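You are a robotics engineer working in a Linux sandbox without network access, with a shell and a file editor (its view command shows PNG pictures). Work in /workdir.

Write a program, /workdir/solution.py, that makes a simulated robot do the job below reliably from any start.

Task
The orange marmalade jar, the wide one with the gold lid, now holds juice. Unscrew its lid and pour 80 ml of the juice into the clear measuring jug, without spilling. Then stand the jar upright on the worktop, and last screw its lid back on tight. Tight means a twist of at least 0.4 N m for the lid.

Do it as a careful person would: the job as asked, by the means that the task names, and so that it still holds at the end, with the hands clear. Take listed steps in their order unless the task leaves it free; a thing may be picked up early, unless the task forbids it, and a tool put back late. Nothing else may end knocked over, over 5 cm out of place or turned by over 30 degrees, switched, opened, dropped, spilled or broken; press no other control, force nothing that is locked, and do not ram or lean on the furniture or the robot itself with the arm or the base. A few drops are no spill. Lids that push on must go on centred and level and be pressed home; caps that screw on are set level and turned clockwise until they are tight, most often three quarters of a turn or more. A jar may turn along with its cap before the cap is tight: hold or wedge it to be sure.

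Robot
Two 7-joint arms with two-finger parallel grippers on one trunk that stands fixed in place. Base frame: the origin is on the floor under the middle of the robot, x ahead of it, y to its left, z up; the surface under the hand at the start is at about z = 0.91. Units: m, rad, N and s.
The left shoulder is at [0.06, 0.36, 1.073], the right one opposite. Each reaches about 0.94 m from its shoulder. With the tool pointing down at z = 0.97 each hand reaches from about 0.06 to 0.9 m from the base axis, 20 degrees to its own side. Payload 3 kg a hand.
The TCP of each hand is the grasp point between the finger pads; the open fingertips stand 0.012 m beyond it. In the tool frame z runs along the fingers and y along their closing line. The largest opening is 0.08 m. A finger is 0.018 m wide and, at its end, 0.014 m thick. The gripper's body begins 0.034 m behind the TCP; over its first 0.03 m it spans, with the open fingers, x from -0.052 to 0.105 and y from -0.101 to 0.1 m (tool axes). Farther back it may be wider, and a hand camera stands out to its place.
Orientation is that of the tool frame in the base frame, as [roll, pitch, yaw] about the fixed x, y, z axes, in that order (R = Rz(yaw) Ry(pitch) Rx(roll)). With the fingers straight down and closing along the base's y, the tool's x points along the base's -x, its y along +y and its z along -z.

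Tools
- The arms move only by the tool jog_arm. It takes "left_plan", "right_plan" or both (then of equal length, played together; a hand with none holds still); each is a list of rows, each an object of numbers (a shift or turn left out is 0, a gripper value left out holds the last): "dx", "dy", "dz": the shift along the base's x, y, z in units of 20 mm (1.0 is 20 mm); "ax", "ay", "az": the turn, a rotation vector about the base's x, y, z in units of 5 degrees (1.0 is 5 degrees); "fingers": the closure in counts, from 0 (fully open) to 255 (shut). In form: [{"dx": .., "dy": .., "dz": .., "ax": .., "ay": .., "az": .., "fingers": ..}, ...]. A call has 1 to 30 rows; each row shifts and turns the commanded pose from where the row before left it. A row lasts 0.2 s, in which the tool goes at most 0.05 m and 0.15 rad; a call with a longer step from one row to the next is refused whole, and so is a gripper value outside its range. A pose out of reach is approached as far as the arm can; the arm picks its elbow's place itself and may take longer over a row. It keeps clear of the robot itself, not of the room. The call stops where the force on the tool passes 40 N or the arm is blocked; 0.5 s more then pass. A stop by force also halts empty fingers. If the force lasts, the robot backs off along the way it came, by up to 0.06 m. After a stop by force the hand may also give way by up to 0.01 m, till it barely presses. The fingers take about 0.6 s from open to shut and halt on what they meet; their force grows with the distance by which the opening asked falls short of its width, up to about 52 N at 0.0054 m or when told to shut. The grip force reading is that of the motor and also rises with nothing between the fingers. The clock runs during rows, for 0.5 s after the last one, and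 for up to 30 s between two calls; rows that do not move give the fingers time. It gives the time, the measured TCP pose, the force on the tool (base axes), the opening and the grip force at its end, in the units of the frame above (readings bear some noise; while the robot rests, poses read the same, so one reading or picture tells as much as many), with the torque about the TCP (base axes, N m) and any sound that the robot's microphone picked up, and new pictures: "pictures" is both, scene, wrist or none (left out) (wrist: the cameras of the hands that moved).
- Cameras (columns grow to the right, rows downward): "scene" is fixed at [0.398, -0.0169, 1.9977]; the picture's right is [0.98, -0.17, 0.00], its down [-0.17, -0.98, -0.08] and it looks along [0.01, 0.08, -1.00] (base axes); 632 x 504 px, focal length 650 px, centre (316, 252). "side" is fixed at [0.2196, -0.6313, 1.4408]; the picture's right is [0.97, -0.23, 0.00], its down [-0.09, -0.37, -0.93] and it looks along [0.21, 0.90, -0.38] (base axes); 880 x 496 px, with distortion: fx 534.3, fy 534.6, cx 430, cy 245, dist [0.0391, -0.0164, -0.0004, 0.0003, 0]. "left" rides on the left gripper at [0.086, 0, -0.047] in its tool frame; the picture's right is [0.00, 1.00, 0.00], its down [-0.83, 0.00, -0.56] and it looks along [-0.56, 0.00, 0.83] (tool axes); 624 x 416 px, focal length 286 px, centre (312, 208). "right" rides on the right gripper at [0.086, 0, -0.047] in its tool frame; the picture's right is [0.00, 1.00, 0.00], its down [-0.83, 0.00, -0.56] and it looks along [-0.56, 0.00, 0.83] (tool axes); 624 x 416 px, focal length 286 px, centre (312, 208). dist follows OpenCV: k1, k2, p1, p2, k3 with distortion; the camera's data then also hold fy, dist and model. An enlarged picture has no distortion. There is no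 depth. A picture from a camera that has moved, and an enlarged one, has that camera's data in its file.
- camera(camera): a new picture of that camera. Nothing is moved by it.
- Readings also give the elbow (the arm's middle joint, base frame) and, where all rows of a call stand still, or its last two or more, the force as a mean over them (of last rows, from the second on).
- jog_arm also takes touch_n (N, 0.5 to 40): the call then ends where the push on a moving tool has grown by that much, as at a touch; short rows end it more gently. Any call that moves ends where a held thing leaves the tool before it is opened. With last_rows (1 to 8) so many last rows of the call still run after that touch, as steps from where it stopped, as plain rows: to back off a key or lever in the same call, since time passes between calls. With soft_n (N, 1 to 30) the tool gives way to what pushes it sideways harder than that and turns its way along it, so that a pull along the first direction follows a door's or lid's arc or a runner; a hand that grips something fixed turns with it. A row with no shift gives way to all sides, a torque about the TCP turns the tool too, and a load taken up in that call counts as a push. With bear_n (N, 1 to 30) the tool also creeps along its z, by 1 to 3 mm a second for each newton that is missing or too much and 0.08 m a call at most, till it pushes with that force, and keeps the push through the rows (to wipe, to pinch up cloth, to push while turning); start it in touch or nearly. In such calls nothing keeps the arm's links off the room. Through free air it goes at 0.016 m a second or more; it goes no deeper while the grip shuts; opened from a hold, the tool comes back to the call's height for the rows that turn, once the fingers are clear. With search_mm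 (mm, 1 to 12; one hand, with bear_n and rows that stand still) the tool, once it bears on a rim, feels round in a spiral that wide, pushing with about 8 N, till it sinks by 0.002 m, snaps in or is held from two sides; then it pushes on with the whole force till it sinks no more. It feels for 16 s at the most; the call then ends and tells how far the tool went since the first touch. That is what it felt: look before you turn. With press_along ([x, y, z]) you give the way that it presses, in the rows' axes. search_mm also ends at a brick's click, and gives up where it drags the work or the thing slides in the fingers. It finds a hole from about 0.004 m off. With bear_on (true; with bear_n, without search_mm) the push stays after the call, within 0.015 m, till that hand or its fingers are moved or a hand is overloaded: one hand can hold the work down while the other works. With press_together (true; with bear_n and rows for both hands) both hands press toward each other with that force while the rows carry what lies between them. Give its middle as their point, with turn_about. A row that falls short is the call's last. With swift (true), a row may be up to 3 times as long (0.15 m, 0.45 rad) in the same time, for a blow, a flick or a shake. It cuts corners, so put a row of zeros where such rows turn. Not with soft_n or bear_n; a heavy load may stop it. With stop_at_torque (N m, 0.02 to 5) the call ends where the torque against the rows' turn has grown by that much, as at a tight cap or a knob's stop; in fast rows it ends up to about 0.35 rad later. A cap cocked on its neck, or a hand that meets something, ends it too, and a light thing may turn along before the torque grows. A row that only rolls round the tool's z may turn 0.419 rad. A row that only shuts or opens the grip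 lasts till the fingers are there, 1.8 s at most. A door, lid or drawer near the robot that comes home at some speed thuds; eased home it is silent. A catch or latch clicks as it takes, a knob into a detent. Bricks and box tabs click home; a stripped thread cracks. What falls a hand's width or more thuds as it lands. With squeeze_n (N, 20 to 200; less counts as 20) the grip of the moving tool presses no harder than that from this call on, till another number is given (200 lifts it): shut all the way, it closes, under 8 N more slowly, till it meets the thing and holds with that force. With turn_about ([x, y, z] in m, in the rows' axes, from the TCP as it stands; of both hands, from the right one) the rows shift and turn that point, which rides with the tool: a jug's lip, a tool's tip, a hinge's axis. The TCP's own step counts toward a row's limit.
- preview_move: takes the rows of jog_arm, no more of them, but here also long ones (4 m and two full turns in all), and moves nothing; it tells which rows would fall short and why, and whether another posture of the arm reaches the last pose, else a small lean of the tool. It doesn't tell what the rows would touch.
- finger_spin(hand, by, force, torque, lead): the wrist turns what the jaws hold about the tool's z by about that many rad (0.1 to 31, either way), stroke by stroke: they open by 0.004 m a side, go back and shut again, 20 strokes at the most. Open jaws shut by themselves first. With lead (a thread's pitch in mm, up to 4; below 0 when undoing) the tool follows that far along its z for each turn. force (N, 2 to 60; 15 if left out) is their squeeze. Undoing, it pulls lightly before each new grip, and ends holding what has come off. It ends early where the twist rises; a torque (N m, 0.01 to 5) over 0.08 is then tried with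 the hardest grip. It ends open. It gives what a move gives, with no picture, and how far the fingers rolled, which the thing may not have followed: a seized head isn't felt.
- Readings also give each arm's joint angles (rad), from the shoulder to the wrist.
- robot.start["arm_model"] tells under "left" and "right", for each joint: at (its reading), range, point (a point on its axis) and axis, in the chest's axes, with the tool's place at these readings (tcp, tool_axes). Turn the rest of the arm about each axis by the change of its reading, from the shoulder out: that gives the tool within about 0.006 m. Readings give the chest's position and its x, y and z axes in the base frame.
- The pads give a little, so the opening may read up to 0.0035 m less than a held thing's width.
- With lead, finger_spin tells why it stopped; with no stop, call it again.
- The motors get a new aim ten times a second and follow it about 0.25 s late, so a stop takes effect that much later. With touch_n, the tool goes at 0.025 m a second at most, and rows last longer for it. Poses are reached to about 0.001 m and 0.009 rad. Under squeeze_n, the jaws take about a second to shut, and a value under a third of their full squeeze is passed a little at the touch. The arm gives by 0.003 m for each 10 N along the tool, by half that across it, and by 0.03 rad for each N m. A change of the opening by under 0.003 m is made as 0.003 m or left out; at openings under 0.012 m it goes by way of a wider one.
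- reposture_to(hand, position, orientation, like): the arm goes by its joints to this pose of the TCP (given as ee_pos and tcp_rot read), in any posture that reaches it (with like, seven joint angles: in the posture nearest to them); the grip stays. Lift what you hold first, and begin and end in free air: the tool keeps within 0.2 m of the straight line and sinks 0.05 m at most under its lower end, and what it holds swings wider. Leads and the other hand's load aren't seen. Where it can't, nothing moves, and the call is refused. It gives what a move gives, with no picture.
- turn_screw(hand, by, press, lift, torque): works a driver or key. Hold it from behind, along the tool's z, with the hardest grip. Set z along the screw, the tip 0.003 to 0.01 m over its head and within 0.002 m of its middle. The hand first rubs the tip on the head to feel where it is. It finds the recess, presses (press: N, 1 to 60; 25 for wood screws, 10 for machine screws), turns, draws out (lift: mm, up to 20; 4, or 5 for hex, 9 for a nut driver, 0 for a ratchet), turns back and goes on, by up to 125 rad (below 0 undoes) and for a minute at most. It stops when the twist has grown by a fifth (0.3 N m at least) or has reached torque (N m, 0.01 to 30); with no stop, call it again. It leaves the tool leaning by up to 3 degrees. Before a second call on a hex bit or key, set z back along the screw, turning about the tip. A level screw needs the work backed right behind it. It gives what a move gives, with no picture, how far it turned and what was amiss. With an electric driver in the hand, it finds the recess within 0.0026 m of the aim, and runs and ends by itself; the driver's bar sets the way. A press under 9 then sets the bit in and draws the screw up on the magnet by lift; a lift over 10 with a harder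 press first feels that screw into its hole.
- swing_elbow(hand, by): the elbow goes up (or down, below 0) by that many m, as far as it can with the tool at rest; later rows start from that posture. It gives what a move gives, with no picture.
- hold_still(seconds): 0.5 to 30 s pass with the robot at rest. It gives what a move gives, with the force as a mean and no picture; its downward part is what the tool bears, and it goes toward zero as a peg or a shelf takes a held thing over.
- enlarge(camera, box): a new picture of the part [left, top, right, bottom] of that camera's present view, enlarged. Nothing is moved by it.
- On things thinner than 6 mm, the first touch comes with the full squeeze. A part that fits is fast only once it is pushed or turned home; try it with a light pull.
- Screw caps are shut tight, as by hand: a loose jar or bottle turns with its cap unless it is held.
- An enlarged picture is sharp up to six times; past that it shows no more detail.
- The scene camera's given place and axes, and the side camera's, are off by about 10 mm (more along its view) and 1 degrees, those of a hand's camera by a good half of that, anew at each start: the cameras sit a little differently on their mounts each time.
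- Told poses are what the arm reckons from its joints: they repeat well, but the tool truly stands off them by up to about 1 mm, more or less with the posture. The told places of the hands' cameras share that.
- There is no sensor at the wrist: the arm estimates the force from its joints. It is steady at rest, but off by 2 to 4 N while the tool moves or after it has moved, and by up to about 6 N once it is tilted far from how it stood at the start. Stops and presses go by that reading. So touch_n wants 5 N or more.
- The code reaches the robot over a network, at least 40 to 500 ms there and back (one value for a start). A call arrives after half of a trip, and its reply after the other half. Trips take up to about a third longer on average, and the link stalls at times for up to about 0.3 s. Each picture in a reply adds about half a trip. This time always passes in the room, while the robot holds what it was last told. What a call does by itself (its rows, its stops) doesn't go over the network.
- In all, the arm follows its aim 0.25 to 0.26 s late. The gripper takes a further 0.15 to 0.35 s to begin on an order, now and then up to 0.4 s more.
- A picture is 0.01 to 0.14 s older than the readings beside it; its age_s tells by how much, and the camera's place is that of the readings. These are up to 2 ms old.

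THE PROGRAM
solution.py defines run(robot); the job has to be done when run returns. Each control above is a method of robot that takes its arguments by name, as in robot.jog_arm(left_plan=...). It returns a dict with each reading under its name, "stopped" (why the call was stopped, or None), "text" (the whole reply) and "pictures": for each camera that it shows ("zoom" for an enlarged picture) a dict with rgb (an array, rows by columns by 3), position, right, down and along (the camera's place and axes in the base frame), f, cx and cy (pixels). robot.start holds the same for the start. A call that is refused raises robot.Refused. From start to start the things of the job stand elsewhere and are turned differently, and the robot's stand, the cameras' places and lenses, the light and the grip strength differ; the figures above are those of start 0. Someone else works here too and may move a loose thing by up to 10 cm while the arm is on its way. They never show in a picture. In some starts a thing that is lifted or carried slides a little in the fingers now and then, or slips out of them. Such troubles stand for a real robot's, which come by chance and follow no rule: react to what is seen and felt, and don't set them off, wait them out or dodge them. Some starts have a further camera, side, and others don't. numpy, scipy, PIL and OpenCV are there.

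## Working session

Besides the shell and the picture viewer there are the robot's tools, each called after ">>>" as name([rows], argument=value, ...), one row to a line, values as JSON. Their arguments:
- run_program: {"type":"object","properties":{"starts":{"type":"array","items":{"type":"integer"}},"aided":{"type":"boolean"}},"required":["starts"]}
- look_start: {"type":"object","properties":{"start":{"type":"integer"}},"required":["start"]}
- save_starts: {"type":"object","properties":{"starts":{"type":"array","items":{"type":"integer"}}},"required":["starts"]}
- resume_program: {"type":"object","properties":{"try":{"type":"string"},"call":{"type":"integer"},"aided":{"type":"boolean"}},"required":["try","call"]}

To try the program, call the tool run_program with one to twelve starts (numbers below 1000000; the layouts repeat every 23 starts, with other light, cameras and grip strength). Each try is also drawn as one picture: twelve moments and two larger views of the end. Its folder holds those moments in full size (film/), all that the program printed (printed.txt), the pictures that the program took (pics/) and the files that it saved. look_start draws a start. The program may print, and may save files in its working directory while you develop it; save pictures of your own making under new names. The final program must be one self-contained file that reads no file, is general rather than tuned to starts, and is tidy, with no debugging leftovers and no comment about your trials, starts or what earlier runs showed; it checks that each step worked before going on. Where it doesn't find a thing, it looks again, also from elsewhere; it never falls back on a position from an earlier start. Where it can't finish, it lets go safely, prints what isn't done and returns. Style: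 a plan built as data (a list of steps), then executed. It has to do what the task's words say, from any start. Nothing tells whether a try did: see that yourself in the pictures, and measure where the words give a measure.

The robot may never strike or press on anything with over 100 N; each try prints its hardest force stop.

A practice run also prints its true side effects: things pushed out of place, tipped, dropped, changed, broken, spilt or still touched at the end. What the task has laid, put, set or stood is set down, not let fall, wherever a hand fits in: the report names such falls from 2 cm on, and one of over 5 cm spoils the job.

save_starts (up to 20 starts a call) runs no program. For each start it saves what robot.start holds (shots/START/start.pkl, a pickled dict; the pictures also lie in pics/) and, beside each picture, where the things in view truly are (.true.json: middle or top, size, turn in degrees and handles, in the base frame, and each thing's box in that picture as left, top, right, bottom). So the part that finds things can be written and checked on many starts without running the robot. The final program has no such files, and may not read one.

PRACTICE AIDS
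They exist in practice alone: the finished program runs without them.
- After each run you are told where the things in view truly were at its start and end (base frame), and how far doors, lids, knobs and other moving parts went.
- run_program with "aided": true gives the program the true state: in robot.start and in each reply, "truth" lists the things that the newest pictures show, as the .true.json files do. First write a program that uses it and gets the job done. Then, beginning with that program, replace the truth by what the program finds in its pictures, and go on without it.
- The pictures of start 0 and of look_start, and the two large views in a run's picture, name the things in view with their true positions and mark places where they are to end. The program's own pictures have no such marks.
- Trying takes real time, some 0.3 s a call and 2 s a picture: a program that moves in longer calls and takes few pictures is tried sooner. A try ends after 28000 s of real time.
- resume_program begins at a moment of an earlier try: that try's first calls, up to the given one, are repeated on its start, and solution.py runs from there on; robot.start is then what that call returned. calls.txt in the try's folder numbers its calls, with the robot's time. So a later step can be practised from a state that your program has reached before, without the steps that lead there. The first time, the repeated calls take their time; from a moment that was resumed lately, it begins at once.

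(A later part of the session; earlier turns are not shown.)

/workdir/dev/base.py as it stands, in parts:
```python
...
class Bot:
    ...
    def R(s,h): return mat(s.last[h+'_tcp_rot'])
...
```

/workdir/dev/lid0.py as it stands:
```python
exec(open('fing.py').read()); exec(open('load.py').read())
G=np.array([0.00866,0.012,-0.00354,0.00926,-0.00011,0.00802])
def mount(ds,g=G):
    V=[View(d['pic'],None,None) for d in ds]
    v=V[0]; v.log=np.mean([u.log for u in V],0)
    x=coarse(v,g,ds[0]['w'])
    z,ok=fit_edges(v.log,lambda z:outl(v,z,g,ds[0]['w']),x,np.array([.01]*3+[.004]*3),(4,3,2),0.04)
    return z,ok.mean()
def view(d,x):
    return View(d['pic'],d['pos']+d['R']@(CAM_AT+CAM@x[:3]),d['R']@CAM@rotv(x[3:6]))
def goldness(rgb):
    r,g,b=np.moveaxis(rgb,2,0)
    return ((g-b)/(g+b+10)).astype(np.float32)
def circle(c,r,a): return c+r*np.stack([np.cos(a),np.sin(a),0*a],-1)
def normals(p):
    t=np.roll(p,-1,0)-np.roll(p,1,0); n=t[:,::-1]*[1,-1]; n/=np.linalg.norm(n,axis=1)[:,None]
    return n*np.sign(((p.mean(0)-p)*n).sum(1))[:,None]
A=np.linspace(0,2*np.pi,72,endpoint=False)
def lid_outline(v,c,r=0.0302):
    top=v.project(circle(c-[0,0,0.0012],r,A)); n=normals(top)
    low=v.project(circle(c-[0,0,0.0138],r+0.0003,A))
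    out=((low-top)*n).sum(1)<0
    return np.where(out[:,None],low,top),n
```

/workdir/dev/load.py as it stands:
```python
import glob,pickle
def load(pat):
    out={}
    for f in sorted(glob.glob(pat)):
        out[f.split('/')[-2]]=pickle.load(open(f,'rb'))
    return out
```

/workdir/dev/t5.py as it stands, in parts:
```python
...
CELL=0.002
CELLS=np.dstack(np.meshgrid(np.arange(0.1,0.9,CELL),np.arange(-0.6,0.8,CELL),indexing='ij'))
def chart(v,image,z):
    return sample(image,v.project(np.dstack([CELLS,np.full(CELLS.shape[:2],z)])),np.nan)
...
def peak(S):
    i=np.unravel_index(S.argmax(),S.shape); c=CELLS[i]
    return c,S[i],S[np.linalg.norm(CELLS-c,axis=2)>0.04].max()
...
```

View /tmp/m.png

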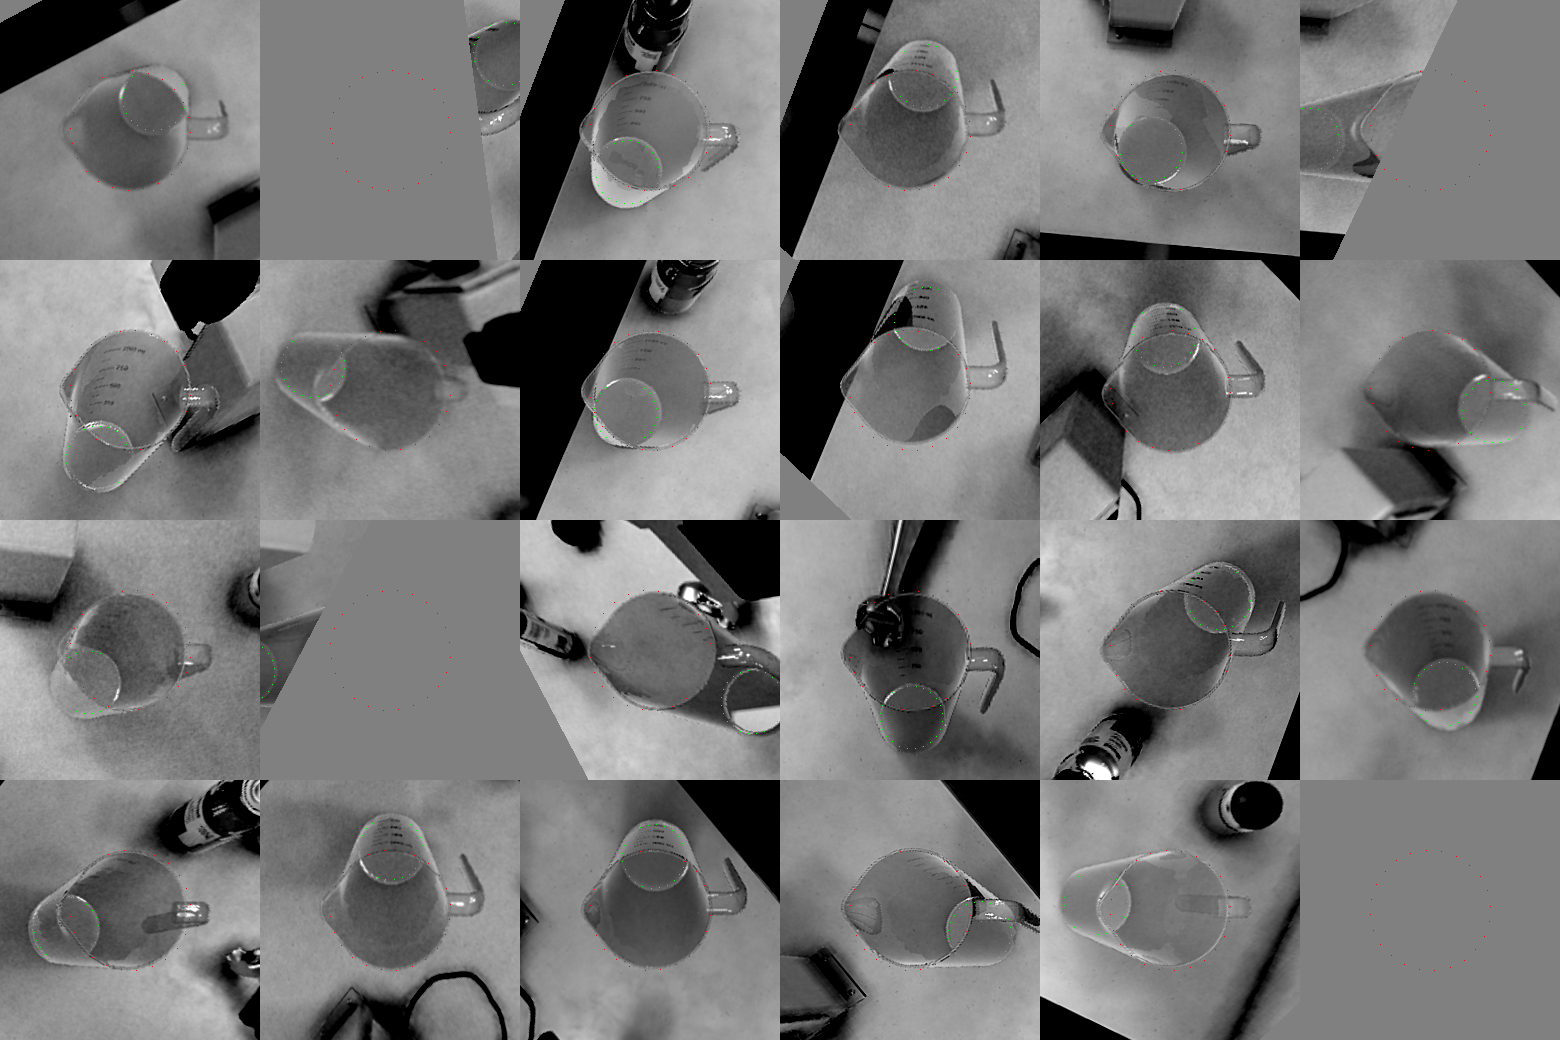

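```bash
cd /workdir/dev; cat > t7.py <<'E'
exec(open('t5.py').read().split("\nif __name__")[0])
import time
def ring_score(ch,radius):
    gx,gy=np.gradient(ch); power=gx*gx+gy*gy
    floor=6*np.nanmedian(power)
    scale=np.sqrt(cv2.dilate(np.nan_to_num(power),np.ones((5,5)))+floor)
    gx,gy=np.nan_to_num(gx)/scale,np.nan_to_num(gy)/scale
    S=0
    for a in np.arange(32)*np.pi/32:
        c,s=np.cos(a),np.sin(a)
        e=np.clip(abs(gx*c+gy*s)-1.5*abs(gy*c-gx*s),0,0.7).astype(np.float32)
        for sg in (1,-1):
            S=S+np.max([np.roll(e,np.round(sg*(radius/CELL+d)*np.array([c,s])).astype(int),(0,1)) for d in (-0.5,0.5)],0)
    return S/64/0.7
for k,(V,jar,jug) in SV.items():
    a=np.radians(jug['yaw']); u=np.array([np.cos(a),np.sin(a)]); n=np.array([-u[1],u[0]])
    out=[]; t=time.time()
    S=0; T=np.array(jug['centre'][:2])-0.0155*u
    for v in V:
        sm=cv2.GaussianBlur(v.log,(0,0),0.8)
        r=ring_score(chart(v,sm,1.054),0.059); b=ring_score(chart(v,sm,0.912),0.045)
        S=S+cv2.dilate(r+0.5*b,np.ones((2,2)))
        for w in (r,b):
            c,s,s2=peak(w); e=c-T; out.append('%4.0f %4.0f %.2f/%.2f;'%(1000*e@u,1000*e@n,s,s2))
    c,s,s2=peak(S); e=c-T
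    print(k[4:].ljust(8),*out,'| %5.1f %5.1f %.2f/%.2f'%(1000*e@u,1000*e@n,s,s2),'%.1f'%(time.time()-t))
E
python3 t7.py
```

```text
start1     -1    2 0.73/0.50; -151  345 0.65/0.53;  847 -143 0.47/0.43;  377   34 0.57/0.56; |   2.1   2.6 1.14/0.83 0.2
start11    -0   -1 0.51/0.46;   -2    3 0.61/0.60;   -2   -1 0.67/0.49;   -5    6 0.59/0.57; |  -2.9   0.4 1.53/0.78 0.2
start13     2    3 0.60/0.45;  316 -185 0.58/0.54; -182 -206 0.52/0.48; -555   40 0.68/0.60; |   0.6  -1.3 1.24/0.86 0.2
start14     1   -1 0.59/0.47;    3   -6 0.63/0.50;   60 -154 0.63/0.49;  288  227 0.60/0.58; |  -0.2   1.8 1.49/1.11 0.2
start18     0    0 0.72/0.45;    8   -3 0.61/0.59;   -0   -4 0.69/0.52;   63 -162 0.61/0.55; |   0.3   0.1 1.83/0.92 0.2
start19     2    2 0.60/0.46;    2   -1 0.55/0.52;  -23  183 0.69/0.57;  262   87 0.66/0.59; |   0.6   0.2 1.57/1.05 0.2
start2     -5    3 0.67/0.47; -190  111 0.58/0.57; -258 -155 0.54/0.52;   -6   -2 0.62/0.52; |  -4.7   0.5 1.08/0.91 0.2
start21     7    1 0.70/0.46;    4   -3 0.75/0.55;  162  -44 0.60/0.50;  108  235 0.65/0.58; |   4.3  -0.6 1.65/1.05 0.2
start22     1   -1 0.58/0.46;   -2    2 0.64/0.57;    2    2 0.68/0.54; -166  200 0.68/0.53; |  -0.9  -1.7 1.72/0.92 0.2
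start5     -4    1 0.56/0.48;    1   -3 0.71/0.58;   -2    0 0.62/0.53;    0    4 0.68/0.65; |  -2.8   1.9 1.67/0.86 0.2
start7      1   -2 0.67/0.47;    3   -6 0.67/0.58;    1   -2 0.62/0.54;  -27  326 0.53/0.52; |   0.8  -2.0 1.72/0.95 0.2
start9     -3   -2 0.55/0.45;  180 -122 0.59/0.53; -774 -630 0.52/0.45; -487 -212 0.65/0.58; | -500.0 -206.9 0.89/0.79 0.2
```

```bash
cd /workdir/dev; cat > t8.py <<'E'
exec(open('t5.py').read().split("\nif __name__")[0])
def ring_score(ch,radius,fl,dil,tan,sub):
    gx,gy=np.gradient(ch); power=gx*gx+gy*gy
    floor=fl*np.nanmedian(power)
    scale=np.sqrt(cv2.dilate(np.nan_to_num(power),np.ones((dil,dil)))+floor)
    gx,gy=np.nan_to_num(gx)/scale,np.nan_to_num(gy)/scale
    S=0
    for a in np.arange(32)*np.pi/32:
        c,s=np.cos(a),np.sin(a)
        e=np.clip(abs(gx*c+gy*s)-tan*abs(gy*c-gx*s),0,0.5).astype(np.float32)
        for sg in (1,-1):
            sh=lambda d:np.roll(e,np.round(sg*(radius/CELL+d)*np.array([c,s])).astype(int),(0,1))
            S=S+np.maximum(sh(-0.5),sh(0.5))-sub*(sh(4)+sh(-4))
    return S/64/0.5
C={k:[(chart(v,cv2.GaussianBlur(v.log,(0,0),0.8),1.054),chart(v,cv2.GaussianBlur(v.log,(0,0),0.8),0.912)) for v in V] for k,(V,_,_) in SV.items()}
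for P in [(6,5,1.5,0.5),(20,5,1.5,0),(20,5,1.5,0.5),(20,9,1.5,0.5),(20,9,2.5,0.5),(10,9,2.5,0.5),(10,9,2.5,0.3),(40,9,2.5,0.5),(10,13,2.5,0.3)]:
  out=[]
  for k,(V,jar,jug) in SV.items():
    a=np.radians(jug['yaw']); u=np.array([np.cos(a),np.sin(a)])
    S=0; T=np.array(jug['centre'][:2])-0.0155*u
    for r,b in C[k]:
        S=S+cv2.dilate(ring_score(r,0.059,*P),np.ones((3,3)))+0.5*cv2.dilate(ring_score(b,0.045,*P),np.ones((3,3)))
    d=np.linalg.norm(CELLS-T,axis=2)
    out.append((S[d<0.008].max(),S[d>0.03].max()))
  out=np.array(out); print(P,np.round(out[:,0]/out[:,1],2),out[:,0].min().round(2),out[:,1].max().round(2))
E
python3 t8.py
```

```text
(6, 5, 1.5, 0.5) [1.47 1.88 1.87 1.69 2.61 1.85 1.24 1.95 2.19 2.13 2.02 0.99] 0.62 0.77
(20, 5, 1.5, 0) [1.29 1.96 1.45 1.41 2.01 1.45 1.22 1.65 1.88 2.07 1.91 0.87] 0.9 1.26
(20, 5, 1.5, 0.5) [1.58 2.12 1.99 1.75 2.87 1.93 1.34 2.06 2.29 2.16 2.07 1.12] 0.62 0.72
(20, 9, 1.5, 0.5) [1.62 2.11 2.08 1.71 2.68 1.74 1.42 2.02 2.18 2.11 2.15 1.11] 0.59 0.71
(20, 9, 2.5, 0.5) [1.77 2.42 2.1  1.79 2.88 1.83 1.47 2.   2.43 2.17 2.43 1.19] 0.54 0.63
(10, 9, 2.5, 0.5) [1.72 2.38 2.07 1.76 2.87 1.82 1.46 1.96 2.38 2.16 2.43 1.16] 0.55 0.66
(10, 9, 2.5, 0.3) [1.69 2.3  1.84 1.59 2.58 1.66 1.42 1.91 2.21 2.17 2.33 1.08] 0.61 0.76
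(40, 9, 2.5, 0.5) [1.81 2.41 2.09 1.78 2.87 1.83 1.42 2.01 2.43 2.15 2.43 1.18] 0.51 0.62
(10, 13, 2.5, 0.3) [1.74 2.35 1.8  1.61 2.59 1.69 1.41 1.85 2.2  2.21 2.42 1.06] 0.58 0.72
```

```bash
mkdir -p /workdir/src; cd /workdir/src; cat > a_head.py <<'E'
"""Unscrew the marmalade jar, pour 80 ml into the measuring jug, stand the jar down and shut it.

The left hand holds the jar from the side and pours; the right hand works the lid from above.
Everything is found with the hand cameras, whose mounts are first measured from the finger pads.
"""
import math
import warnings

import cv2
import numpy as np
from scipy import ndimage
from scipy.optimize import least_squares
from scipy.spatial.transform import Rotation

warnings.filterwarnings('ignore', 'Gimbal lock')

WANTED_ML = 80.0
TIGHT_NM = 0.4

# Sizes of the things, in m. Heights count from the worktop.
WORKTOP = 0.91
JAR_RADIUS, JAR_HEIGHT, SHUT_HEIGHT = 0.036, 0.103, 0.106
LID_HEIGHT = 0.014
LID_RINGS = ((0.0295, -0.003), (0.0303, -0.0138))   # radius, and height from the lid's top
JUG_RIM, JUG_FOOT, JUG_HEIGHT, JUG_WITH_HANDLE = 0.059, 0.045, 0.145, 0.103
CLUTTER_HEIGHT = 0.125

UP = np.array([0.0, 0.0, 1.0])


class Trouble(Exception):
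    """A step did not work."""


# ---------------------------------------------------------------- geometry

def turned(vector):
    return Rotation.from_rotvec(vector).as_matrix()


def turn_between(first, second):
    """The rotation vector, in base axes, that takes the first axes to the second."""
    return Rotation.from_matrix(second @ np.swapaxes(first, -1, -2)).as_rotvec()


def level_tool(yaw, pitch=0.0):
    """Tool axes with the fingers along yaw, dipped by pitch, and the camera on top."""
    yaw, pitch = (np.asarray(a, float)[..., None] for a in (yaw, pitch))
    return turned(yaw * UP) @ turned(pitch * [0, 1, 0]) @ np.array([[0, 0, 1], [0, -1, 0], [1, 0, 0]])


def down_tool(yaw, lean=0.0):
    """Tool axes with the fingers down and the camera looking towards yaw."""
    return level_tool(np.add(yaw, math.pi), math.pi / 2 - lean)


def heading(yaw):
    return np.stack([np.cos(yaw), np.sin(yaw), np.zeros_like(yaw)], -1)


def above(spot, height):
    """The point at a height over a spot (x, y) of the worktop."""
    spot = np.asarray(spot, float)[..., :2]
    return np.concatenate([spot, np.full_like(spot[..., :1], WORKTOP + height)], -1)


def ring(radius, height=0.0, count=72):
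    return radius * heading(np.arange(count) * 2 * math.pi / count) + height * UP


def length(vectors):
    return np.linalg.norm(vectors, axis=-1)

E
cat > b_vision.py <<'E'

# ---------------------------------------------------------------- pictures

CAMERA_AT = np.array([0.086, 0.0, -0.0473])
CAMERA_AXES = Rotation.from_matrix([[0, -0.827, -0.562], [1, 0, 0], [0, -0.562, 0.827]]).as_matrix()
CELL = 0.002
CELLS = np.dstack(np.meshgrid(np.arange(0.1, 0.9, CELL), np.arange(-0.6, 0.8, CELL), indexing='ij'))


class View:
    """A picture of a hand's camera, with the tool's pose and the error of the camera's mount."""

    def __init__(self, picture, tcp, tool, mount):
        self.rgb = picture['rgb'].astype(np.float32)
        self.grey = np.log(self.rgb.mean(axis=2) + 8)
        self.f, self.centre = picture['f'], np.array([picture['cx'], picture['cy']]) - 0.5
        self.tcp, self.tool = tcp, tool
        self.set_mount(mount)

    def set_mount(self, mount):
        self.place = self.tcp + self.tool @ (CAMERA_AT + CAMERA_AXES @ mount[:3])
        self.axes = self.tool @ CAMERA_AXES @ turned(mount[3:])

    def project(self, points):
        seen = (points - self.place) @ self.axes
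        return self.f * seen[..., :2] / np.maximum(seen[..., 2:], 1e-3) + self.centre

    def chart(self, image, height):
        """An image of this view as a map of the level at that height."""
        return sample(image, self.project(above(CELLS, height)))

    def balanced(self):
        """Red, green and blue, with the colour cast of the pale surfaces taken out."""
        pixels = self.rgb[::4, ::4].reshape(-1, 3)
        pale = (pixels.min(axis=1) > 0.7 * pixels.max(axis=1)) & (pixels[:, 1] >= np.median(pixels[:, 1]))
        white = np.median(pixels[pale], axis=0) if pale.any() else np.full(3, 128.0)
        return np.moveaxis(self.rgb / white, 2, 0).astype(np.float32)

    def gold(self):
        """From 0 to 1: yellow, but not as red as the juice."""
        red, green, blue = self.balanced()
        yellow = (green - blue) / (green + blue + 0.1)
        orange = (red - green) / (green - blue + 0.05).clip(0.05)
        return (5 * yellow).clip(0, 1) * (4 * (0.75 - orange)).clip(0, 1)


def sample(image, pixels):
    """An image's values at an (n x m) array of places; nan outside it."""
    places = np.clip(pixels, -1e4, 1e4).astype(np.float32)
    return cv2.remap(image, places, None, cv2.INTER_LINEAR, borderValue=(np.nan,) * 3)


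def blurred(image, sigma):
    return cv2.GaussianBlur(image, (0, 0), sigma)


def fit_edges(image, outline, guess, spread, reaches, least):
    """Fit the numbers of a shape so that its outline lies on the image's edges.

    outline(numbers) gives pixels and the normals along which the image rises there. spread tells
    how far the numbers may stray from the guess, reaches how far to look in each round (pixels).
    Returns the numbers and the share of the outline that lies on an edge.
    """
    numbers = guess = np.array(guess, float)
    image = blurred(image, 0.8)
    for reach in reaches:
        pixels, normals = outline(numbers)
        steps = np.arange(-reach - 1, reach + 1.1, 0.5)
        lines = sample(image, pixels[:, None] + steps[:, None] * normals[:, None])
        slope, steps = np.nan_to_num(lines[:, 2:] - lines[:, :-2]), steps[1:-1]
        best = (slope * (1 - 0.5 * (steps / (reach + 1)) ** 2))[:, 1:-1].argmax(axis=1) + 1
        before, peak, after = (slope[np.arange(len(best)), best + k] for k in (-1, 0, 1))
        fine = 0.25 * np.clip((after - before) / np.maximum(2 * peak - before - after, 1e-9), -2, 2)
        edges, seen = pixels + (steps[best] + fine)[:, None] * normals, peak > least

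        def misses(trial):
            return ((outline(trial)[0] - edges) * normals).sum(axis=1)

        def cost(trial):
            miss, soft = misses(trial)[seen], 0.25 * reach
            return np.r_[np.sign(miss) * soft * np.sqrt(np.log1p((miss / soft) ** 2)), (trial - guess) / spread]

        numbers = least_squares(cost, numbers, x_scale=spread, max_nfev=15).x
    return numbers, np.mean(seen & (abs(misses(numbers)) < 0.6 * reach))


def pad_edges(width):
    """Points on the edges of the dark finger pads, the edges' directions, and the ways out."""
    side, tip, root, outer, inner, back = 0.00866, 0.012, -0.00354, 0.00926, -0.00011, 0.00802
    edges = np.array([
        [(side, 0.002, tip), (side, outer - 0.002, tip), (0, 0, 1)],
        [(side, outer, tip - 0.003), (side, outer, root + 0.004), (0, 1, 0)],
        [(side - 0.002, back, root), (0.003 - side, back, root), (0, 1, 0)],
        [(-side, outer - 0.002, root), (-side, 0.002, root), (-1, 0, 0)],
        [(-side, inner, root + 0.001), (-side, inner, root + 0.007), (0, -1, 0)]])
    start, end, out = np.repeat(edges, 8, axis=0).transpose(1, 0, 2)
    points = start + np.tile(np.linspace(0, 1, 8), 5)[:, None] * (end - start) + [0, width / 2, 0]
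    return [np.vstack([part, part * [1, -1, 1]]) for part in (points, end - start, out)]


def measure_mount(picture, width):
    """How a hand's camera sits off its told place (shift and turn), from the open fingers."""
    view = View(picture, np.zeros(3), np.eye(3), np.zeros(6))
    points, along, out = pad_edges(width)

    def outline(mount):
        view.set_mount(mount)
        pixels = view.project(points)
        normals = (view.project(points + 0.01 * along) - pixels)[:, ::-1] * [1, -1]
        side = np.sign(((view.project(points + 1e-4 * out) - pixels) * normals).sum(axis=1))
        return pixels, normals * (side / length(normals))[:, None]

    normals = outline(np.zeros(6))[1]
    slopes = np.dstack(np.gradient(blurred(view.grey, 1.8))[::-1])
    across, deep = np.arange(-0.014, 0.0141, 0.001), np.arange(-0.02, 0.0201, 0.001)
    shifts = np.stack(np.meshgrid(across, across, deep), -1).reshape(-1, 3)
    scores = [np.nan_to_num((sample(slopes, view.project(points - (part @ CAMERA_AXES.T)[:, None]))
                             * normals).sum(axis=2)).clip(-0.03, 0.08).mean(axis=1)
              for part in np.array_split(shifts, 4)]
    guess = np.r_[shifts[np.concatenate(scores).argmax()], 0, 0, 0]
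    return fit_edges(view.grey, outline, guess, np.repeat([0.01, 0.004], 3), (4, 3, 2), 0.04)


def inward_normals(pixels):
    """The unit normals of a closed convex curve, towards its inside."""
    normals = (np.roll(pixels, -1, 0) - np.roll(pixels, 1, 0))[:, ::-1] * [1, -1]
    side = np.sign(((pixels.mean(axis=0) - pixels) * normals).sum(axis=1))
    return normals * (side / np.maximum(length(normals), 1e-9))[:, None]


def lid_outline(view, top, axes=np.eye(3)):
    """The silhouette of the lid with the middle of its top there."""
    rings = np.array([view.project(top + ring(*size) @ axes.T) for size in LID_RINGS])
    normals = inward_normals(rings[0])
    return rings[(rings * normals).sum(axis=2).argmin(axis=0), np.arange(len(normals))], normals


def disc(radius):
    steps = np.arange(-round(radius / CELL), round(radius / CELL) + 1) * CELL
    return (np.hypot(*np.meshgrid(steps, steps)) <= radius).astype(np.float32)


def best_cell(scores):
    index = np.unravel_index(scores.argmax(), scores.shape)
    return CELLS[index], scores[index]


def find_lid(view, height, near=None, within=0.15):
    """The spot of the gold lid whose top is at that height, or None."""
    gold = view.gold()
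    chart = np.nan_to_num(view.chart(gold, height - 0.004))
    inner, middle, outer = (cv2.filter2D(chart, -1, disc(r) / disc(r).sum()) for r in (0.028, 0.036, 0.046))
    scores = inner - (outer * 0.046 ** 2 - middle * 0.036 ** 2) / (0.046 ** 2 - 0.036 ** 2)
    if near is not None:
        scores[length(CELLS - near[:2]) > within] = 0
    spot, score = best_cell(scores)
    reach = max(4.0, 0.004 * view.f / length(above(spot, height) - view.place))
    spot, share = fit_edges(gold, lambda xy: lid_outline(view, above(xy, height)), spot, np.full(2, 0.01),
                            (reach, 3, 2), 0.06)
    return (spot, score, share)


def ring_scores(chart, radius):
    """For each cell, how clearly a lone circular edge of that radius runs round it."""
    dx, dy = np.gradient(chart)
    power = dx * dx + dy * dy
    if np.isnan(power).all():
        return np.zeros_like(chart)
    scale = np.sqrt(cv2.dilate(np.nan_to_num(power), np.ones((9, 9))) + 20 * np.nanmedian(power) + 1e-9)
    dx, dy = np.nan_to_num(dx) / scale, np.nan_to_num(dy) / scale
    total = 0
    for way in heading(np.arange(64) * math.pi / 32)[:, :2].astype(np.float32):
        edge = (abs(dx * way[0] + dy * way[1]) - 2.5 * abs(dy * way[0] - dx * way[1])).clip(0, 0.5)
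        on, beside = ([np.roll(edge, np.round((radius / CELL + off) * way).astype(int), (0, 1)) for off in pair]
                      for pair in ((-0.5, 0.5), (-4, 4)))
        total += np.maximum(*on) - 0.5 * sum(beside)
    return cv2.dilate(total / 32, np.ones((3, 3)))


def jug_scores(view):
    """For each cell, how clearly the view shows the jug's rim and foot round it."""
    grey = blurred(view.grey, 0.8)
    return (ring_scores(view.chart(grey, JUG_HEIGHT - 0.001), JUG_RIM)
            + 0.5 * ring_scores(view.chart(grey, 0.002), JUG_FOOT))


def bare_cells(view):
    """The cells where the view shows the bare worktop: its largest smooth, pale stretch."""
    red, green, blue = (np.log(blurred(part, 1.2) + 0.05) for part in view.balanced())
    rough = np.hypot(*np.gradient(green))
    smooth = (rough < max(0.012, 3.5 * np.median(rough))) & (abs(red - blue) < 0.2) & (green > -0.7)
    smooth = ndimage.binary_opening(smooth, iterations=3)
    labels = ndimage.label(view.chart(smooth.astype(np.float32), 0.0) > 0.5)[0]
    largest = labels == np.bincount(labels[labels > 0], minlength=2).argmax()
    return ndimage.binary_closing(largest, iterations=3)

E
cd ../dev; cat > t9.py <<'E'
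exec(open('load.py').read())
exec(open('../src/a_head.py').read()+open('../src/b_vision.py').read())
np.set_printoptions(precision=2,suppress=True,linewidth=170)
ims=[]
for k,ds in load('../runs/010_*/data.pkl').items():
    M={h:measure_mount([d for d in ds if d['hand']==h][0]['pic'],0.0801) for h in ('left','right')}
    tr=[t for d in ds for t in d['truth']]; J=np.array([t for t in tr if 'marm' in t['name']][0]['centre'][:2])
    line=[];B=[]
    for d in ds[2:]:
        v=View(d['pic'],d['pos'],d['R'],M[d['hand']][0])
        s,sc,sh=find_lid(v,SHUT_HEIGHT)
        e=1000*(s-J); line.append('%5.1f %5.1f %.2f %.2f|'%(*e,sc,sh))
        if d['tag']=='survey': B.append(bare_cells(v))
    print(k[9:].ljust(2),'%.2f %.2f'%(M['left'][1],M['right'][1]),*line)
    ims.append(cv2.resize(np.dstack([B[0],B[1],B[0]|B[1]]).astype(np.uint8)*255,None,fx=0.7,fy=0.7))
cv2.imwrite('/tmp/m.png',np.vstack([np.hstack(ims[i:i+3]) for i in range(0,12,3)]))
E
python3 t9.py
```

```text
1  0.71 1.00   2.8   3.1 0.90 0.94|   2.8  -2.1 0.98 1.00|   0.9  -0.9 0.99 0.93|   1.2  -0.3 0.99 0.68|   0.3  -0.1 0.99 0.94|
11 0.90 0.89  -0.8  -0.2 0.97 0.97|  -1.6   1.8 0.98 1.00|   0.7  -0.7 0.99 0.92|  -0.3  -0.5 0.99 0.96|  -0.4  -0.7 1.00 0.75|
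13 1.00 0.86 388.2 -55.6 0.73 0.21|  -0.7   2.0 0.98 0.94|   0.2   0.8 0.98 0.88|   0.7   0.1 0.97 0.76|   0.1   0.1 1.00 0.86|
14 0.96 0.81   0.2  -2.1 0.95 0.82|  -2.3   1.4 0.97 1.00|  -1.2   0.3 0.98 0.89|  -0.4   0.1 0.99 0.90|   0.2  -0.2 1.00 0.93|
18 1.00 0.94   0.9  -1.2 0.99 0.99|  -2.3  -1.7 0.98 0.94|  -0.7  -1.2 0.98 0.93|  -0.1  -0.0 1.00 0.92|   0.2   0.1 0.98 0.76|
19 0.99 0.82  -0.7  -3.9 0.81 0.50|  -1.3   2.7 0.98 1.00|  -0.9   1.3 1.00 0.96|  -0.9  -0.2 1.00 0.86|  -0.0   0.6 1.00 0.71|
2  0.88 0.99  -1.5  -1.5 0.97 0.97|   1.9  -1.5 1.00 0.94|   1.2   0.4 0.99 0.89|   1.0   0.5 0.99 0.81|  -0.4   1.3 0.98 0.62|
21 0.86 0.69   1.2   3.2 0.98 1.00|  -0.8   0.9 0.98 1.00|   0.7  -0.1 0.98 0.96|  -0.3   0.3 0.99 0.90|  -0.1  -0.1 1.01 0.78|
22 1.00 0.70   1.9   1.2 0.87 0.58|  -0.3   2.1 0.99 1.00|   0.1   0.2 0.98 0.94|   0.1   0.0 0.90 0.96|   0.2  -0.5 0.98 0.94|
5  0.89 0.82  -3.8   2.1 0.93 0.94|   1.8   1.0 0.97 0.96|   0.9  -0.2 0.98 0.85|   1.5  -0.2 0.93 0.64|   0.5   1.4 0.98 0.78|
7  1.00 0.79   9.1 -91.4 0.74 0.32|  -2.0   3.1 0.95 0.99|  -0.3   1.5 0.97 0.94|   0.0   0.8 0.91 0.54|  -0.2   0.5 0.96 0.53|
9  0.96 0.95  -1.5  -1.0 0.96 0.99|   3.9   1.0 0.98 0.96|   2.1  -0.0 0.98 0.99|   0.4   0.1 0.98 0.93|   0.1   0.7 0.99 0.86|
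```

View /tmp/m.png

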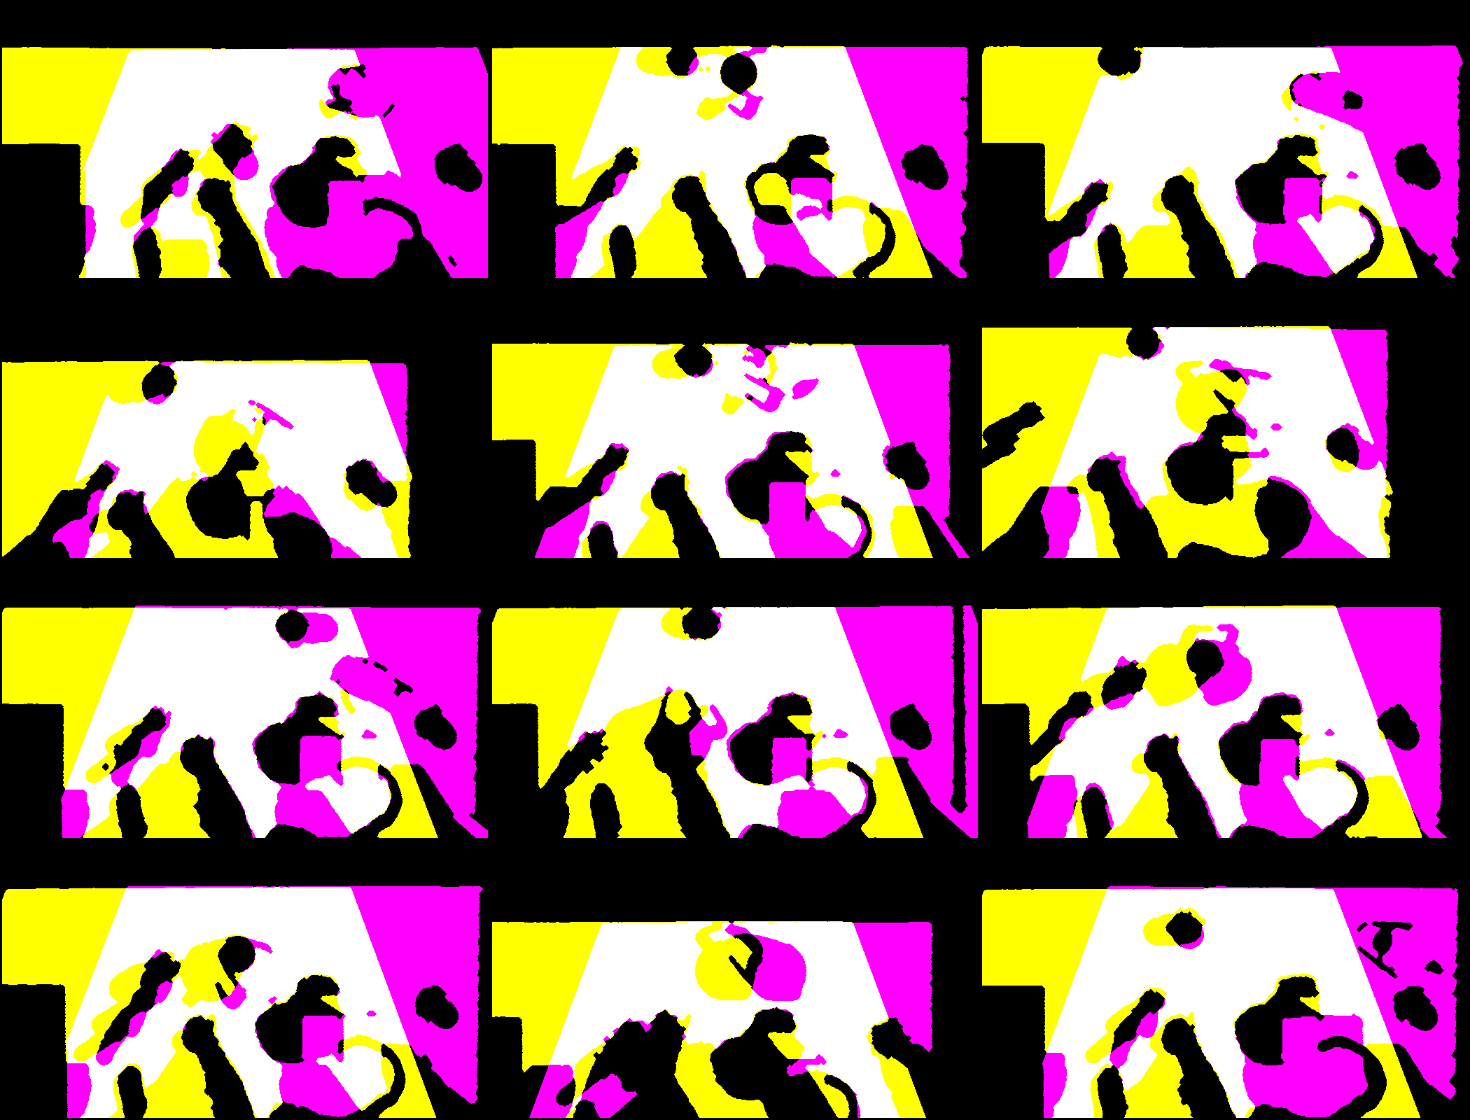

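```bash
df -h /workdir | tail -1; cd /workdir/src; python3 - <<'E'
s=open('b_vision.py').read()
s=s.replace('''    return (spot, score, share)
''','''    return (spot, score) if score > 0.78 and share > 0.45 else None
''').replace('''"""The spot of the gold lid whose top is at that height, or None."""''','''"""The spot of the gold lid whose top is at that height, with its score; or None."""''')
open('b_vision.py','w').write(s)
E
cat > c_plan.py <<'E'

# ---------------------------------------------------------------- arms and room

HOLD_HEIGHT, HOLD_DEPTH = 0.057, 0.004   # the holder's TCP over the worktop, and short of the jar's axis
ENTRY_BACK, CARRY_UP = 0.08, 0.18
LID_GRIP = 0.001                         # the lid hand's TCP over the lid's top
HALF_STROKE = math.radians(40)           # beyond this the lid hand would meet the holder's camera
HOLD_POSTURE = np.array([0.3, 0.45, 0.0, 2.1, -1.65, 1.5, -0.57])
HAND_BALLS = np.array(
    [(0, y, -0.066, 0.034) for y in (-0.07, -0.035, 0, 0.035, 0.07)]
    + [(0, y, z, 0.014) for y in (-0.05, 0.05) for z in (-0.02, 0.0)]
    + [(-0.033, 0, -0.07, 0.02), (0.06, 0, -0.068, 0.012), (0.09, 0, -0.055, 0.018)])


class Chain:
    """An arm's kinematics, from the model that the robot gives. Postures come in batches (n x 7)."""

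    def __init__(self, start, hand):
        model = start['arm_model'][hand]
        axes, origin = np.array(start['chest axes']).T, np.array(start['chest position'])
        self.at = np.array(model['at'])
        self.low, self.high = np.array(model['range']).T
        self.point = np.array(model['point']) @ axes.T + origin
        self.axis = np.array(model['axis']) @ axes.T
        self.axis /= length(self.axis)[:, None]
        self.tcp = axes @ model['tcp'] + origin
        self.tool = Rotation.from_matrix(axes @ np.array(model['tool_axes']).T).as_matrix()

    def bearing(self, spot):
        """The direction from the shoulder to a spot."""
        return np.arctan2(spot[..., 1] - self.point[0, 1], spot[..., 0] - self.point[0, 0])

    def forward(self, joints):
        """The TCP, the tool's axes, and a point and the direction of each joint's axis."""
        count = len(joints)
        turn, shift = np.tile(np.eye(3), (count, 1, 1)), np.zeros((count, 3))
        points, axes = np.empty((count, 7, 3)), np.empty((count, 7, 3))
        for j in range(7):
            points[:, j], axes[:, j] = turn @ self.point[j] + shift, turn @ self.axis[j]
            turn = turn @ turned(np.outer(joints[:, j] - self.at[j], self.axis[j]))
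            shift = points[:, j] - turn @ self.point[j]
        return turn @ self.tcp + shift, turn @ self.tool, points, axes

    def solve(self, joints, tcp, tool):
        """The postures that the arm takes from these to reach the poses, and their joints' least leeway."""
        for _ in range(40):
            now, axes_now, points, axes = self.forward(joints)
            miss = np.hstack([tcp - now, 0.3 * turn_between(axes_now, tool)])
            size = length(miss)
            if size.max() < 1e-3:
                break
            moves = np.concatenate([np.cross(axes, now[:, None] - points), 0.3 * axes], 2)
            miss *= np.minimum(1, 0.1 / (size + 1e-9))[:, None]
            pull = np.linalg.solve(moves.transpose(0, 2, 1) @ moves + 2e-4 * np.eye(6), miss[..., None])
            joints = np.clip(joints + (moves @ pull)[..., 0], self.low, self.high)
        leeway = np.minimum(joints - self.low, self.high - joints).min(axis=1)
        return joints, np.where(size < 3e-3, leeway, -1.0)

    def balls(self, joints):
        """Balls (x, y, z, radius) that cover the arm's links, and those that cover its hand."""
        tcp, tool, points, axes = self.forward(joints)
        shoulder, upper, elbow, wrist, flange = (points[:, j] for j in (0, 2, 3, 4, 6))
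        fore, bulge, along = axes[:, 4], axes[:, 5], tool[:, :, 2]
        links = [(shoulder + share * (upper - shoulder), 0.075) for share in (0.1, 0.4, 0.7)]
        links += [(elbow + side * axes[:, 3], 0.065) for side in (-0.05, 0.05)]
        links += [(wrist + back * fore + out * bulge, radius) for back, out, radius in
                  ((0.33, 0, 0.065), (0.24, 0, 0.06), (0.16, 0.05, 0.045), (0.08, 0.08, 0.045),
                   (0, 0.07, 0.06), (0, 0, 0.055))]
        links += [(flange - back * along, 0.05) for back in (0.115, 0.07, 0.025)]
        links = np.stack([np.c_[centre, np.full(len(tcp), radius)] for centre, radius in links], 1)
        hand = np.tile(HAND_BALLS, (len(tcp), 1, 1))
        hand[..., :3] = tcp[:, None] + HAND_BALLS[:, :3] @ tool.transpose(0, 2, 1)
        return links, hand


def gap_between(first, second):
    apart = length(first[:, :, None, :3] - second[:, None, :, :3])
    return (apart - first[:, :, None, 3] - second[:, None, :, 3]).min(axis=(1, 2))


def holding(spot, yaw, back=0.0, up=0.0):
    """The holder's pose for a jar at a spot."""
    return above(spot, HOLD_HEIGHT + up) - (HOLD_DEPTH + back) * heading(yaw), level_tool(yaw)


class Room:
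    """What is free on and over the worktop."""

    def __init__(self, bare, jar, jug):
        self.jug = jug
        xs, ys = CELLS[:, 0, 0], CELLS[0, :, 1]
        self.edge = xs[int(np.median(bare.argmax(axis=0)[bare.any(axis=0)]))]
        last = len(ys) - 1 - bare[:, ::-1].argmax(axis=1)
        self.wall = max(ys[int(np.percentile(last[bare.any(axis=1)], 60))], jug[1] + JUG_RIM) + 0.01
        free = bare | (CELLS[..., 0] < self.edge + 0.012)
        free |= (length(CELLS - jar) < JAR_RADIUS + 0.025) | (length(CELLS - jug) < JUG_WITH_HANDLE)
        self.clutter = ndimage.distance_transform_edt(free) * CELL

    def from_clutter(self, spots):
        index = np.moveaxis((spots[..., :2] - CELLS[0, 0]) / CELL, -1, 0)
        return ndimage.map_coordinates(self.clutter, index, order=1, mode='nearest')

    def footing(self, spots):
        """How far the worktop is clear round these spots."""
        return np.min([self.from_clutter(spots), spots[..., 0] - self.edge,
                       length(spots - self.jug) - JUG_WITH_HANDLE], axis=0)

    def gap(self, balls):
        """The least gap between each set of balls and the things on the worktop or the wall."""
        height = balls[..., 2] - WORKTOP
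        from_jug = (length(balls[..., :2] - self.jug) - JUG_WITH_HANDLE).clip(0)
        gaps = np.min([np.hypot(self.from_clutter(balls), (height - CLUTTER_HEIGHT).clip(0)),
                       np.hypot(from_jug, (height - JUG_HEIGHT).clip(0)), self.wall - balls[..., 1]], axis=0)
        return (gaps - balls[..., 3]).min(axis=-1)

    def ease(self, chain, joints, poses, other=None):
        """Follow the poses from a posture: the postures, and how safe they are (1 is ample, 0 touches)."""
        postures, ease = [], np.inf
        for tcp, tool in poses:
            joints, leeway = chain.solve(joints, tcp, tool)
            links, hand = chain.balls(joints)
            ease = np.minimum(ease, np.minimum(leeway / 0.25, self.gap(np.hstack([links, hand])) / 0.03))
            if other is not None:
                apart = np.minimum(gap_between(links, np.hstack(other)), gap_between(hand, other[0]))
                ease = np.minimum(ease, apart / 0.03)
            postures.append(joints)
        return postures, ease


def spots_round(centre, reach, step):
    offsets = np.arange(-round(reach / step), round(reach / step) + 1) * step
    return centre + np.dstack(np.meshgrid(offsets, offsets)).reshape(-1, 2)


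def plan_station(room, holder, opener, opener_joints, spots, cost):
    """The best of the spots for working on the jar: the spot, the holder's yaw, its posture over it, the ease."""
    skews = np.radians([50, 57, 64, 72, 82, 95])
    spots, cost, skew = np.repeat(spots, len(skews), 0), np.repeat(cost, len(skews)), np.tile(skews, len(spots))
    yaw = holder.bearing(spots) + skew
    seed = HOLD_POSTURE - np.outer(holder.bearing(spots), np.eye(7)[0])
    postures, ease = room.ease(holder, seed, [holding(spots, yaw, *way) for way in
                                              ((ENTRY_BACK, CARRY_UP), (ENTRY_BACK, 0), (0, 0))])
    strokes = [(above(spots, SHUT_HEIGHT + LID_GRIP), down_tool(yaw + side * HALF_STROKE)) for side in (-1, 0, 1)]
    _, opening = room.ease(opener, np.tile(opener_joints, (len(yaw), 1)), strokes, holder.balls(postures[-1]))
    ease = np.min([ease, opening, (room.footing(spots) - JAR_RADIUS) / 0.025], axis=0)
    best = (ease.clip(None, 1) + 0.05 * ease.clip(0, 2) - cost - 0.1 * abs(skew - skews[2])).argmax()
    return spots[best], yaw[best], postures[0][best], ease[best]

E
cd ../dev; cat > t10.py <<'E'
exec(open('load.py').read())
exec(open('../src/a_head.py').read()+open('../src/b_vision.py').read()+open('../src/c_plan.py').read())
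import time
np.set_printoptions(precision=2,suppress=True,linewidth=170)
st=pickle.load(open('../shots/0/start.pkl','rb')); L,R=Chain(st,'left'),Chain(st,'right')
qL=np.array([[1.255,0.449,0.038,2.126,-1.667,1.527,-0.565]]); o=L.balls(qL)
q=np.array([[0.264,-0.307,0.337,2.536,0.124,0.901,1.033]])
for dy in (-40,0,40):
    q,lw=R.solve(q,above([[0.412,-0.117]],0.106),down_tool(np.radians([10+dy]))); l,h=R.balls(q)
    print(q,lw,gap_between(l,o[0]),gap_between(l,o[1]),gap_between(h,o[0]),gap_between(h,o[1]))
print('lowest link',(o[0][0,:,2]-o[0][0,:,3]).min())
for k,ds in load('../runs/010_*/data.pkl').items():
    M={h:measure_mount([d for d in ds if d['hand']==h][0]['pic'],0.0801) for h in ('left','right')}
    tr=[t for d in ds for t in d['truth']]; J=np.array([t for t in tr if 'marm' in t['name']][0]['centre'][:2])
    V=[View(d['pic'],d['pos'],d['R'],M[d['hand']][0]) for d in ds[2:4]]
    U=best_cell(sum(jug_scores(v) for v in V))[0]
    room=Room(bare_cells(V[0])|bare_cells(V[1]),J,U)
    t=time.time()
    a=plan_station(room,L,R,q[0],J[None],[0])
    S=spots_round(np.array([0.42,-0.03]),0.27,0.03); S=S[(room.footing(S)>0.06)&(S[:,0]<0.56)]
    b=plan_station(room,L,R,q[0],S,length(S-J))
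    print(k[9:].ljust(2),'edge %.2f wall %.2f'%(room.edge,room.wall),J,U,'here %.0f %.2f'%(np.degrees(a[1]),a[3]),'| moved',b[0],'%.0f %.2f'%(np.degrees(b[1]),b[3]),b[2],len(S),'%.1fs'%(time.time()-t))
E
python3 t10.py
```

```text
/dev/vda        252G  1.9G   80G   3% /
[[ 0.26 -0.31  0.34  2.54  0.12  0.9   1.03]] [0.5] [0.02] [0.03] [0.05] [-0.]
[[ 0.36 -0.3   0.24  2.54  0.09  0.9   0.36]] [0.5] [0.02] [0.03] [0.04] [-0.]
[[ 0.45 -0.29  0.15  2.54  0.06  0.89 -0.31]] [0.5] [0.02] [0.03] [0.05] [0.]
lowest link 0.9177933250996424
1  edge 0.24 wall 0.80 [0.51 0.06] [0.34 0.4 ] here 30 -1.69 | moved [ 0.33 -0.06] -7 0.82 [ 1.46 -0.33  0.13  2.62 -1.61  1.46 -0.84] 138 0.4s
11 edge 0.23 wall 0.77 [ 0.28 -0.06] [0.31 0.11] here 1 -2.17 | moved [ 0.33 -0.15] -12 0.95 [ 1.48 -0.13  0.09  2.42 -1.7   1.4  -0.84] 94 0.3s
13 edge 0.23 wall 0.78 [ 0.27 -0.2 ] [0.36 0.33] here -12 -0.14 | moved [ 0.3  -0.03] -8 0.81 [ 1.52 -0.45  0.17  2.72 -1.55  1.49 -0.86] 136 0.4s
14 edge 0.33 wall 0.57 [ 0.39 -0.14] [0.5  0.11] here -7 0.08 | moved [ 0.42 -0.27] 22 0.04 [ 1.47  0.76  0.02  1.19 -1.47  1.85 -1.18] 34 0.1s
18 edge 0.28 wall 0.72 [ 0.33 -0.02] [0.34 0.16] here -5 -1.44 | moved [ 0.39 -0.15] -7 1.02 [ 1.38 -0.05  0.07  2.33 -1.73  1.38 -0.85] 84 0.3s
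19 edge 0.24 wall 0.57 [ 0.28 -0.13] [0.4  0.11] here -16 -1.29 | moved [ 0.36 -0.21] 2 0.88 [ 1.49  0.23  0.08  1.98 -1.57  1.6  -0.93] 85 0.3s
2  edge 0.24 wall 0.77 [0.29 0.24] [0.42 0.4 ] here 36 -1.88 | moved [0.3  0.03] -4 0.76 [ 1.51 -0.59  0.22  2.84 -1.44  1.53 -0.89] 146 0.4s
21 edge 0.24 wall 0.80 [ 0.28 -0.01] [ 0.52 -0.06] here 5 -0.09 | moved [ 0.3  -0.03] 6 0.08 [ 1.53 -0.21  0.19  2.5  -1.38  1.72 -0.84] 89 0.3s
22 edge 0.23 wall 0.72 [ 0.45 -0.19] [0.38 0.04] here 9 -1.50 | moved [ 0.36 -0.21] -12 0.08 [ 1.45  0.04  0.06  2.22 -1.75  1.36 -0.86] 39 0.1s
5  edge 0.23 wall 0.77 [ 0.48 -0.15] [0.42 0.08] here 13 -2.04 | moved [ 0.3 -0.3] -20 -0.08 [ 1.56  0.19  0.04  2.03 -1.78  1.32 -0.9 ] 51 0.2s
7  edge 0.33 wall 0.67 [ 0.66 -0.11] [0.42 0.13] here 26 -1.29 | moved [ 0.42 -0.09] 13 0.52 [ 1.33  0.06  0.11  2.19 -1.52  1.64 -0.88] 46 0.2s
9  edge 0.24 wall 0.77 [ 0.35 -0.02] [0.38 0.52] here -3 0.76 | moved [ 0.39 -0.06] -2 0.86 [ 1.34 -0.24  0.11  2.53 -1.66  1.43 -0.84] 148 0.4s
```

```bash
cd /workdir/dev; cat > t11.py <<'E'
exec(open('t10.py').read().split("for k,ds in load")[0].replace('print(','(lambda *a:0)('))
import matplotlib; matplotlib.use('Agg'); import matplotlib.pyplot as plt
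fig,ax=plt.subplots(2,3,figsize=(18,11)); ax=ax.ravel(); n=0
for k,ds in load('../runs/010_*/data.pkl').items():
    if k[9:] not in ('1','14','21','22','5','7'): continue
    M={h:measure_mount([d for d in ds if d['hand']==h][0]['pic'],0.0801) for h in ('left','right')}
    tr=[t for d in ds for t in d['truth']]; J=np.array([t for t in tr if 'marm' in t['name']][0]['centre'][:2])
    V=[View(d['pic'],d['pos'],d['R'],M[d['hand']][0]) for d in ds[2:4]]
    U=best_cell(sum(jug_scores(v) for v in V))[0]
    room=Room(bare_cells(V[0])|bare_cells(V[1]),J,U)
    a=plan_station(room,L,R,q[0],J[None],[0])
    ql,_=L.solve(a[2][None],*holding(J[None],np.array([a[1]])))
    qr,_=R.solve(q,above(J[None],0.107),down_tool(np.array([a[1]])))
    A=ax[n]; n+=1; A.imshow((room.clutter>0).T,extent=(0.1,0.9,-0.6,0.8),origin='lower',cmap='gray',vmin=-1); A.set_title(k); A.set_xlim(-0.1,0.9); A.set_ylim(-0.5,0.5)
    A.add_patch(plt.Circle(U,0.103,fill=False,color='g')); A.add_patch(plt.Circle(J,0.036,color='orange')); A.axvline(room.edge)
    for B,c in ((np.hstack(L.balls(ql))[0],'b'),(np.hstack(R.balls(qr))[0],'m')):
        for b in B:
            g=room.gap(b[None]); A.add_patch(plt.Circle(b[:2],b[3],fill=False,color='r' if g<0.02 else c,lw=2 if b[2]-b[3]<1.06 else 0.4))
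plt.tight_layout(); plt.savefig('/tmp/m.png',dpi=85)
E
python3 t11.py
```

```text
Traceback (most recent call last):
  File "/workdir/dev/t11.py", line 2, in <module>
    import matplotlib; matplotlib.use('Agg'); import matplotlib.pyplot as plt
    ^^^^^^^^^^^^^^^^^
ModuleNotFoundError: No module named 'matplotlib'
```

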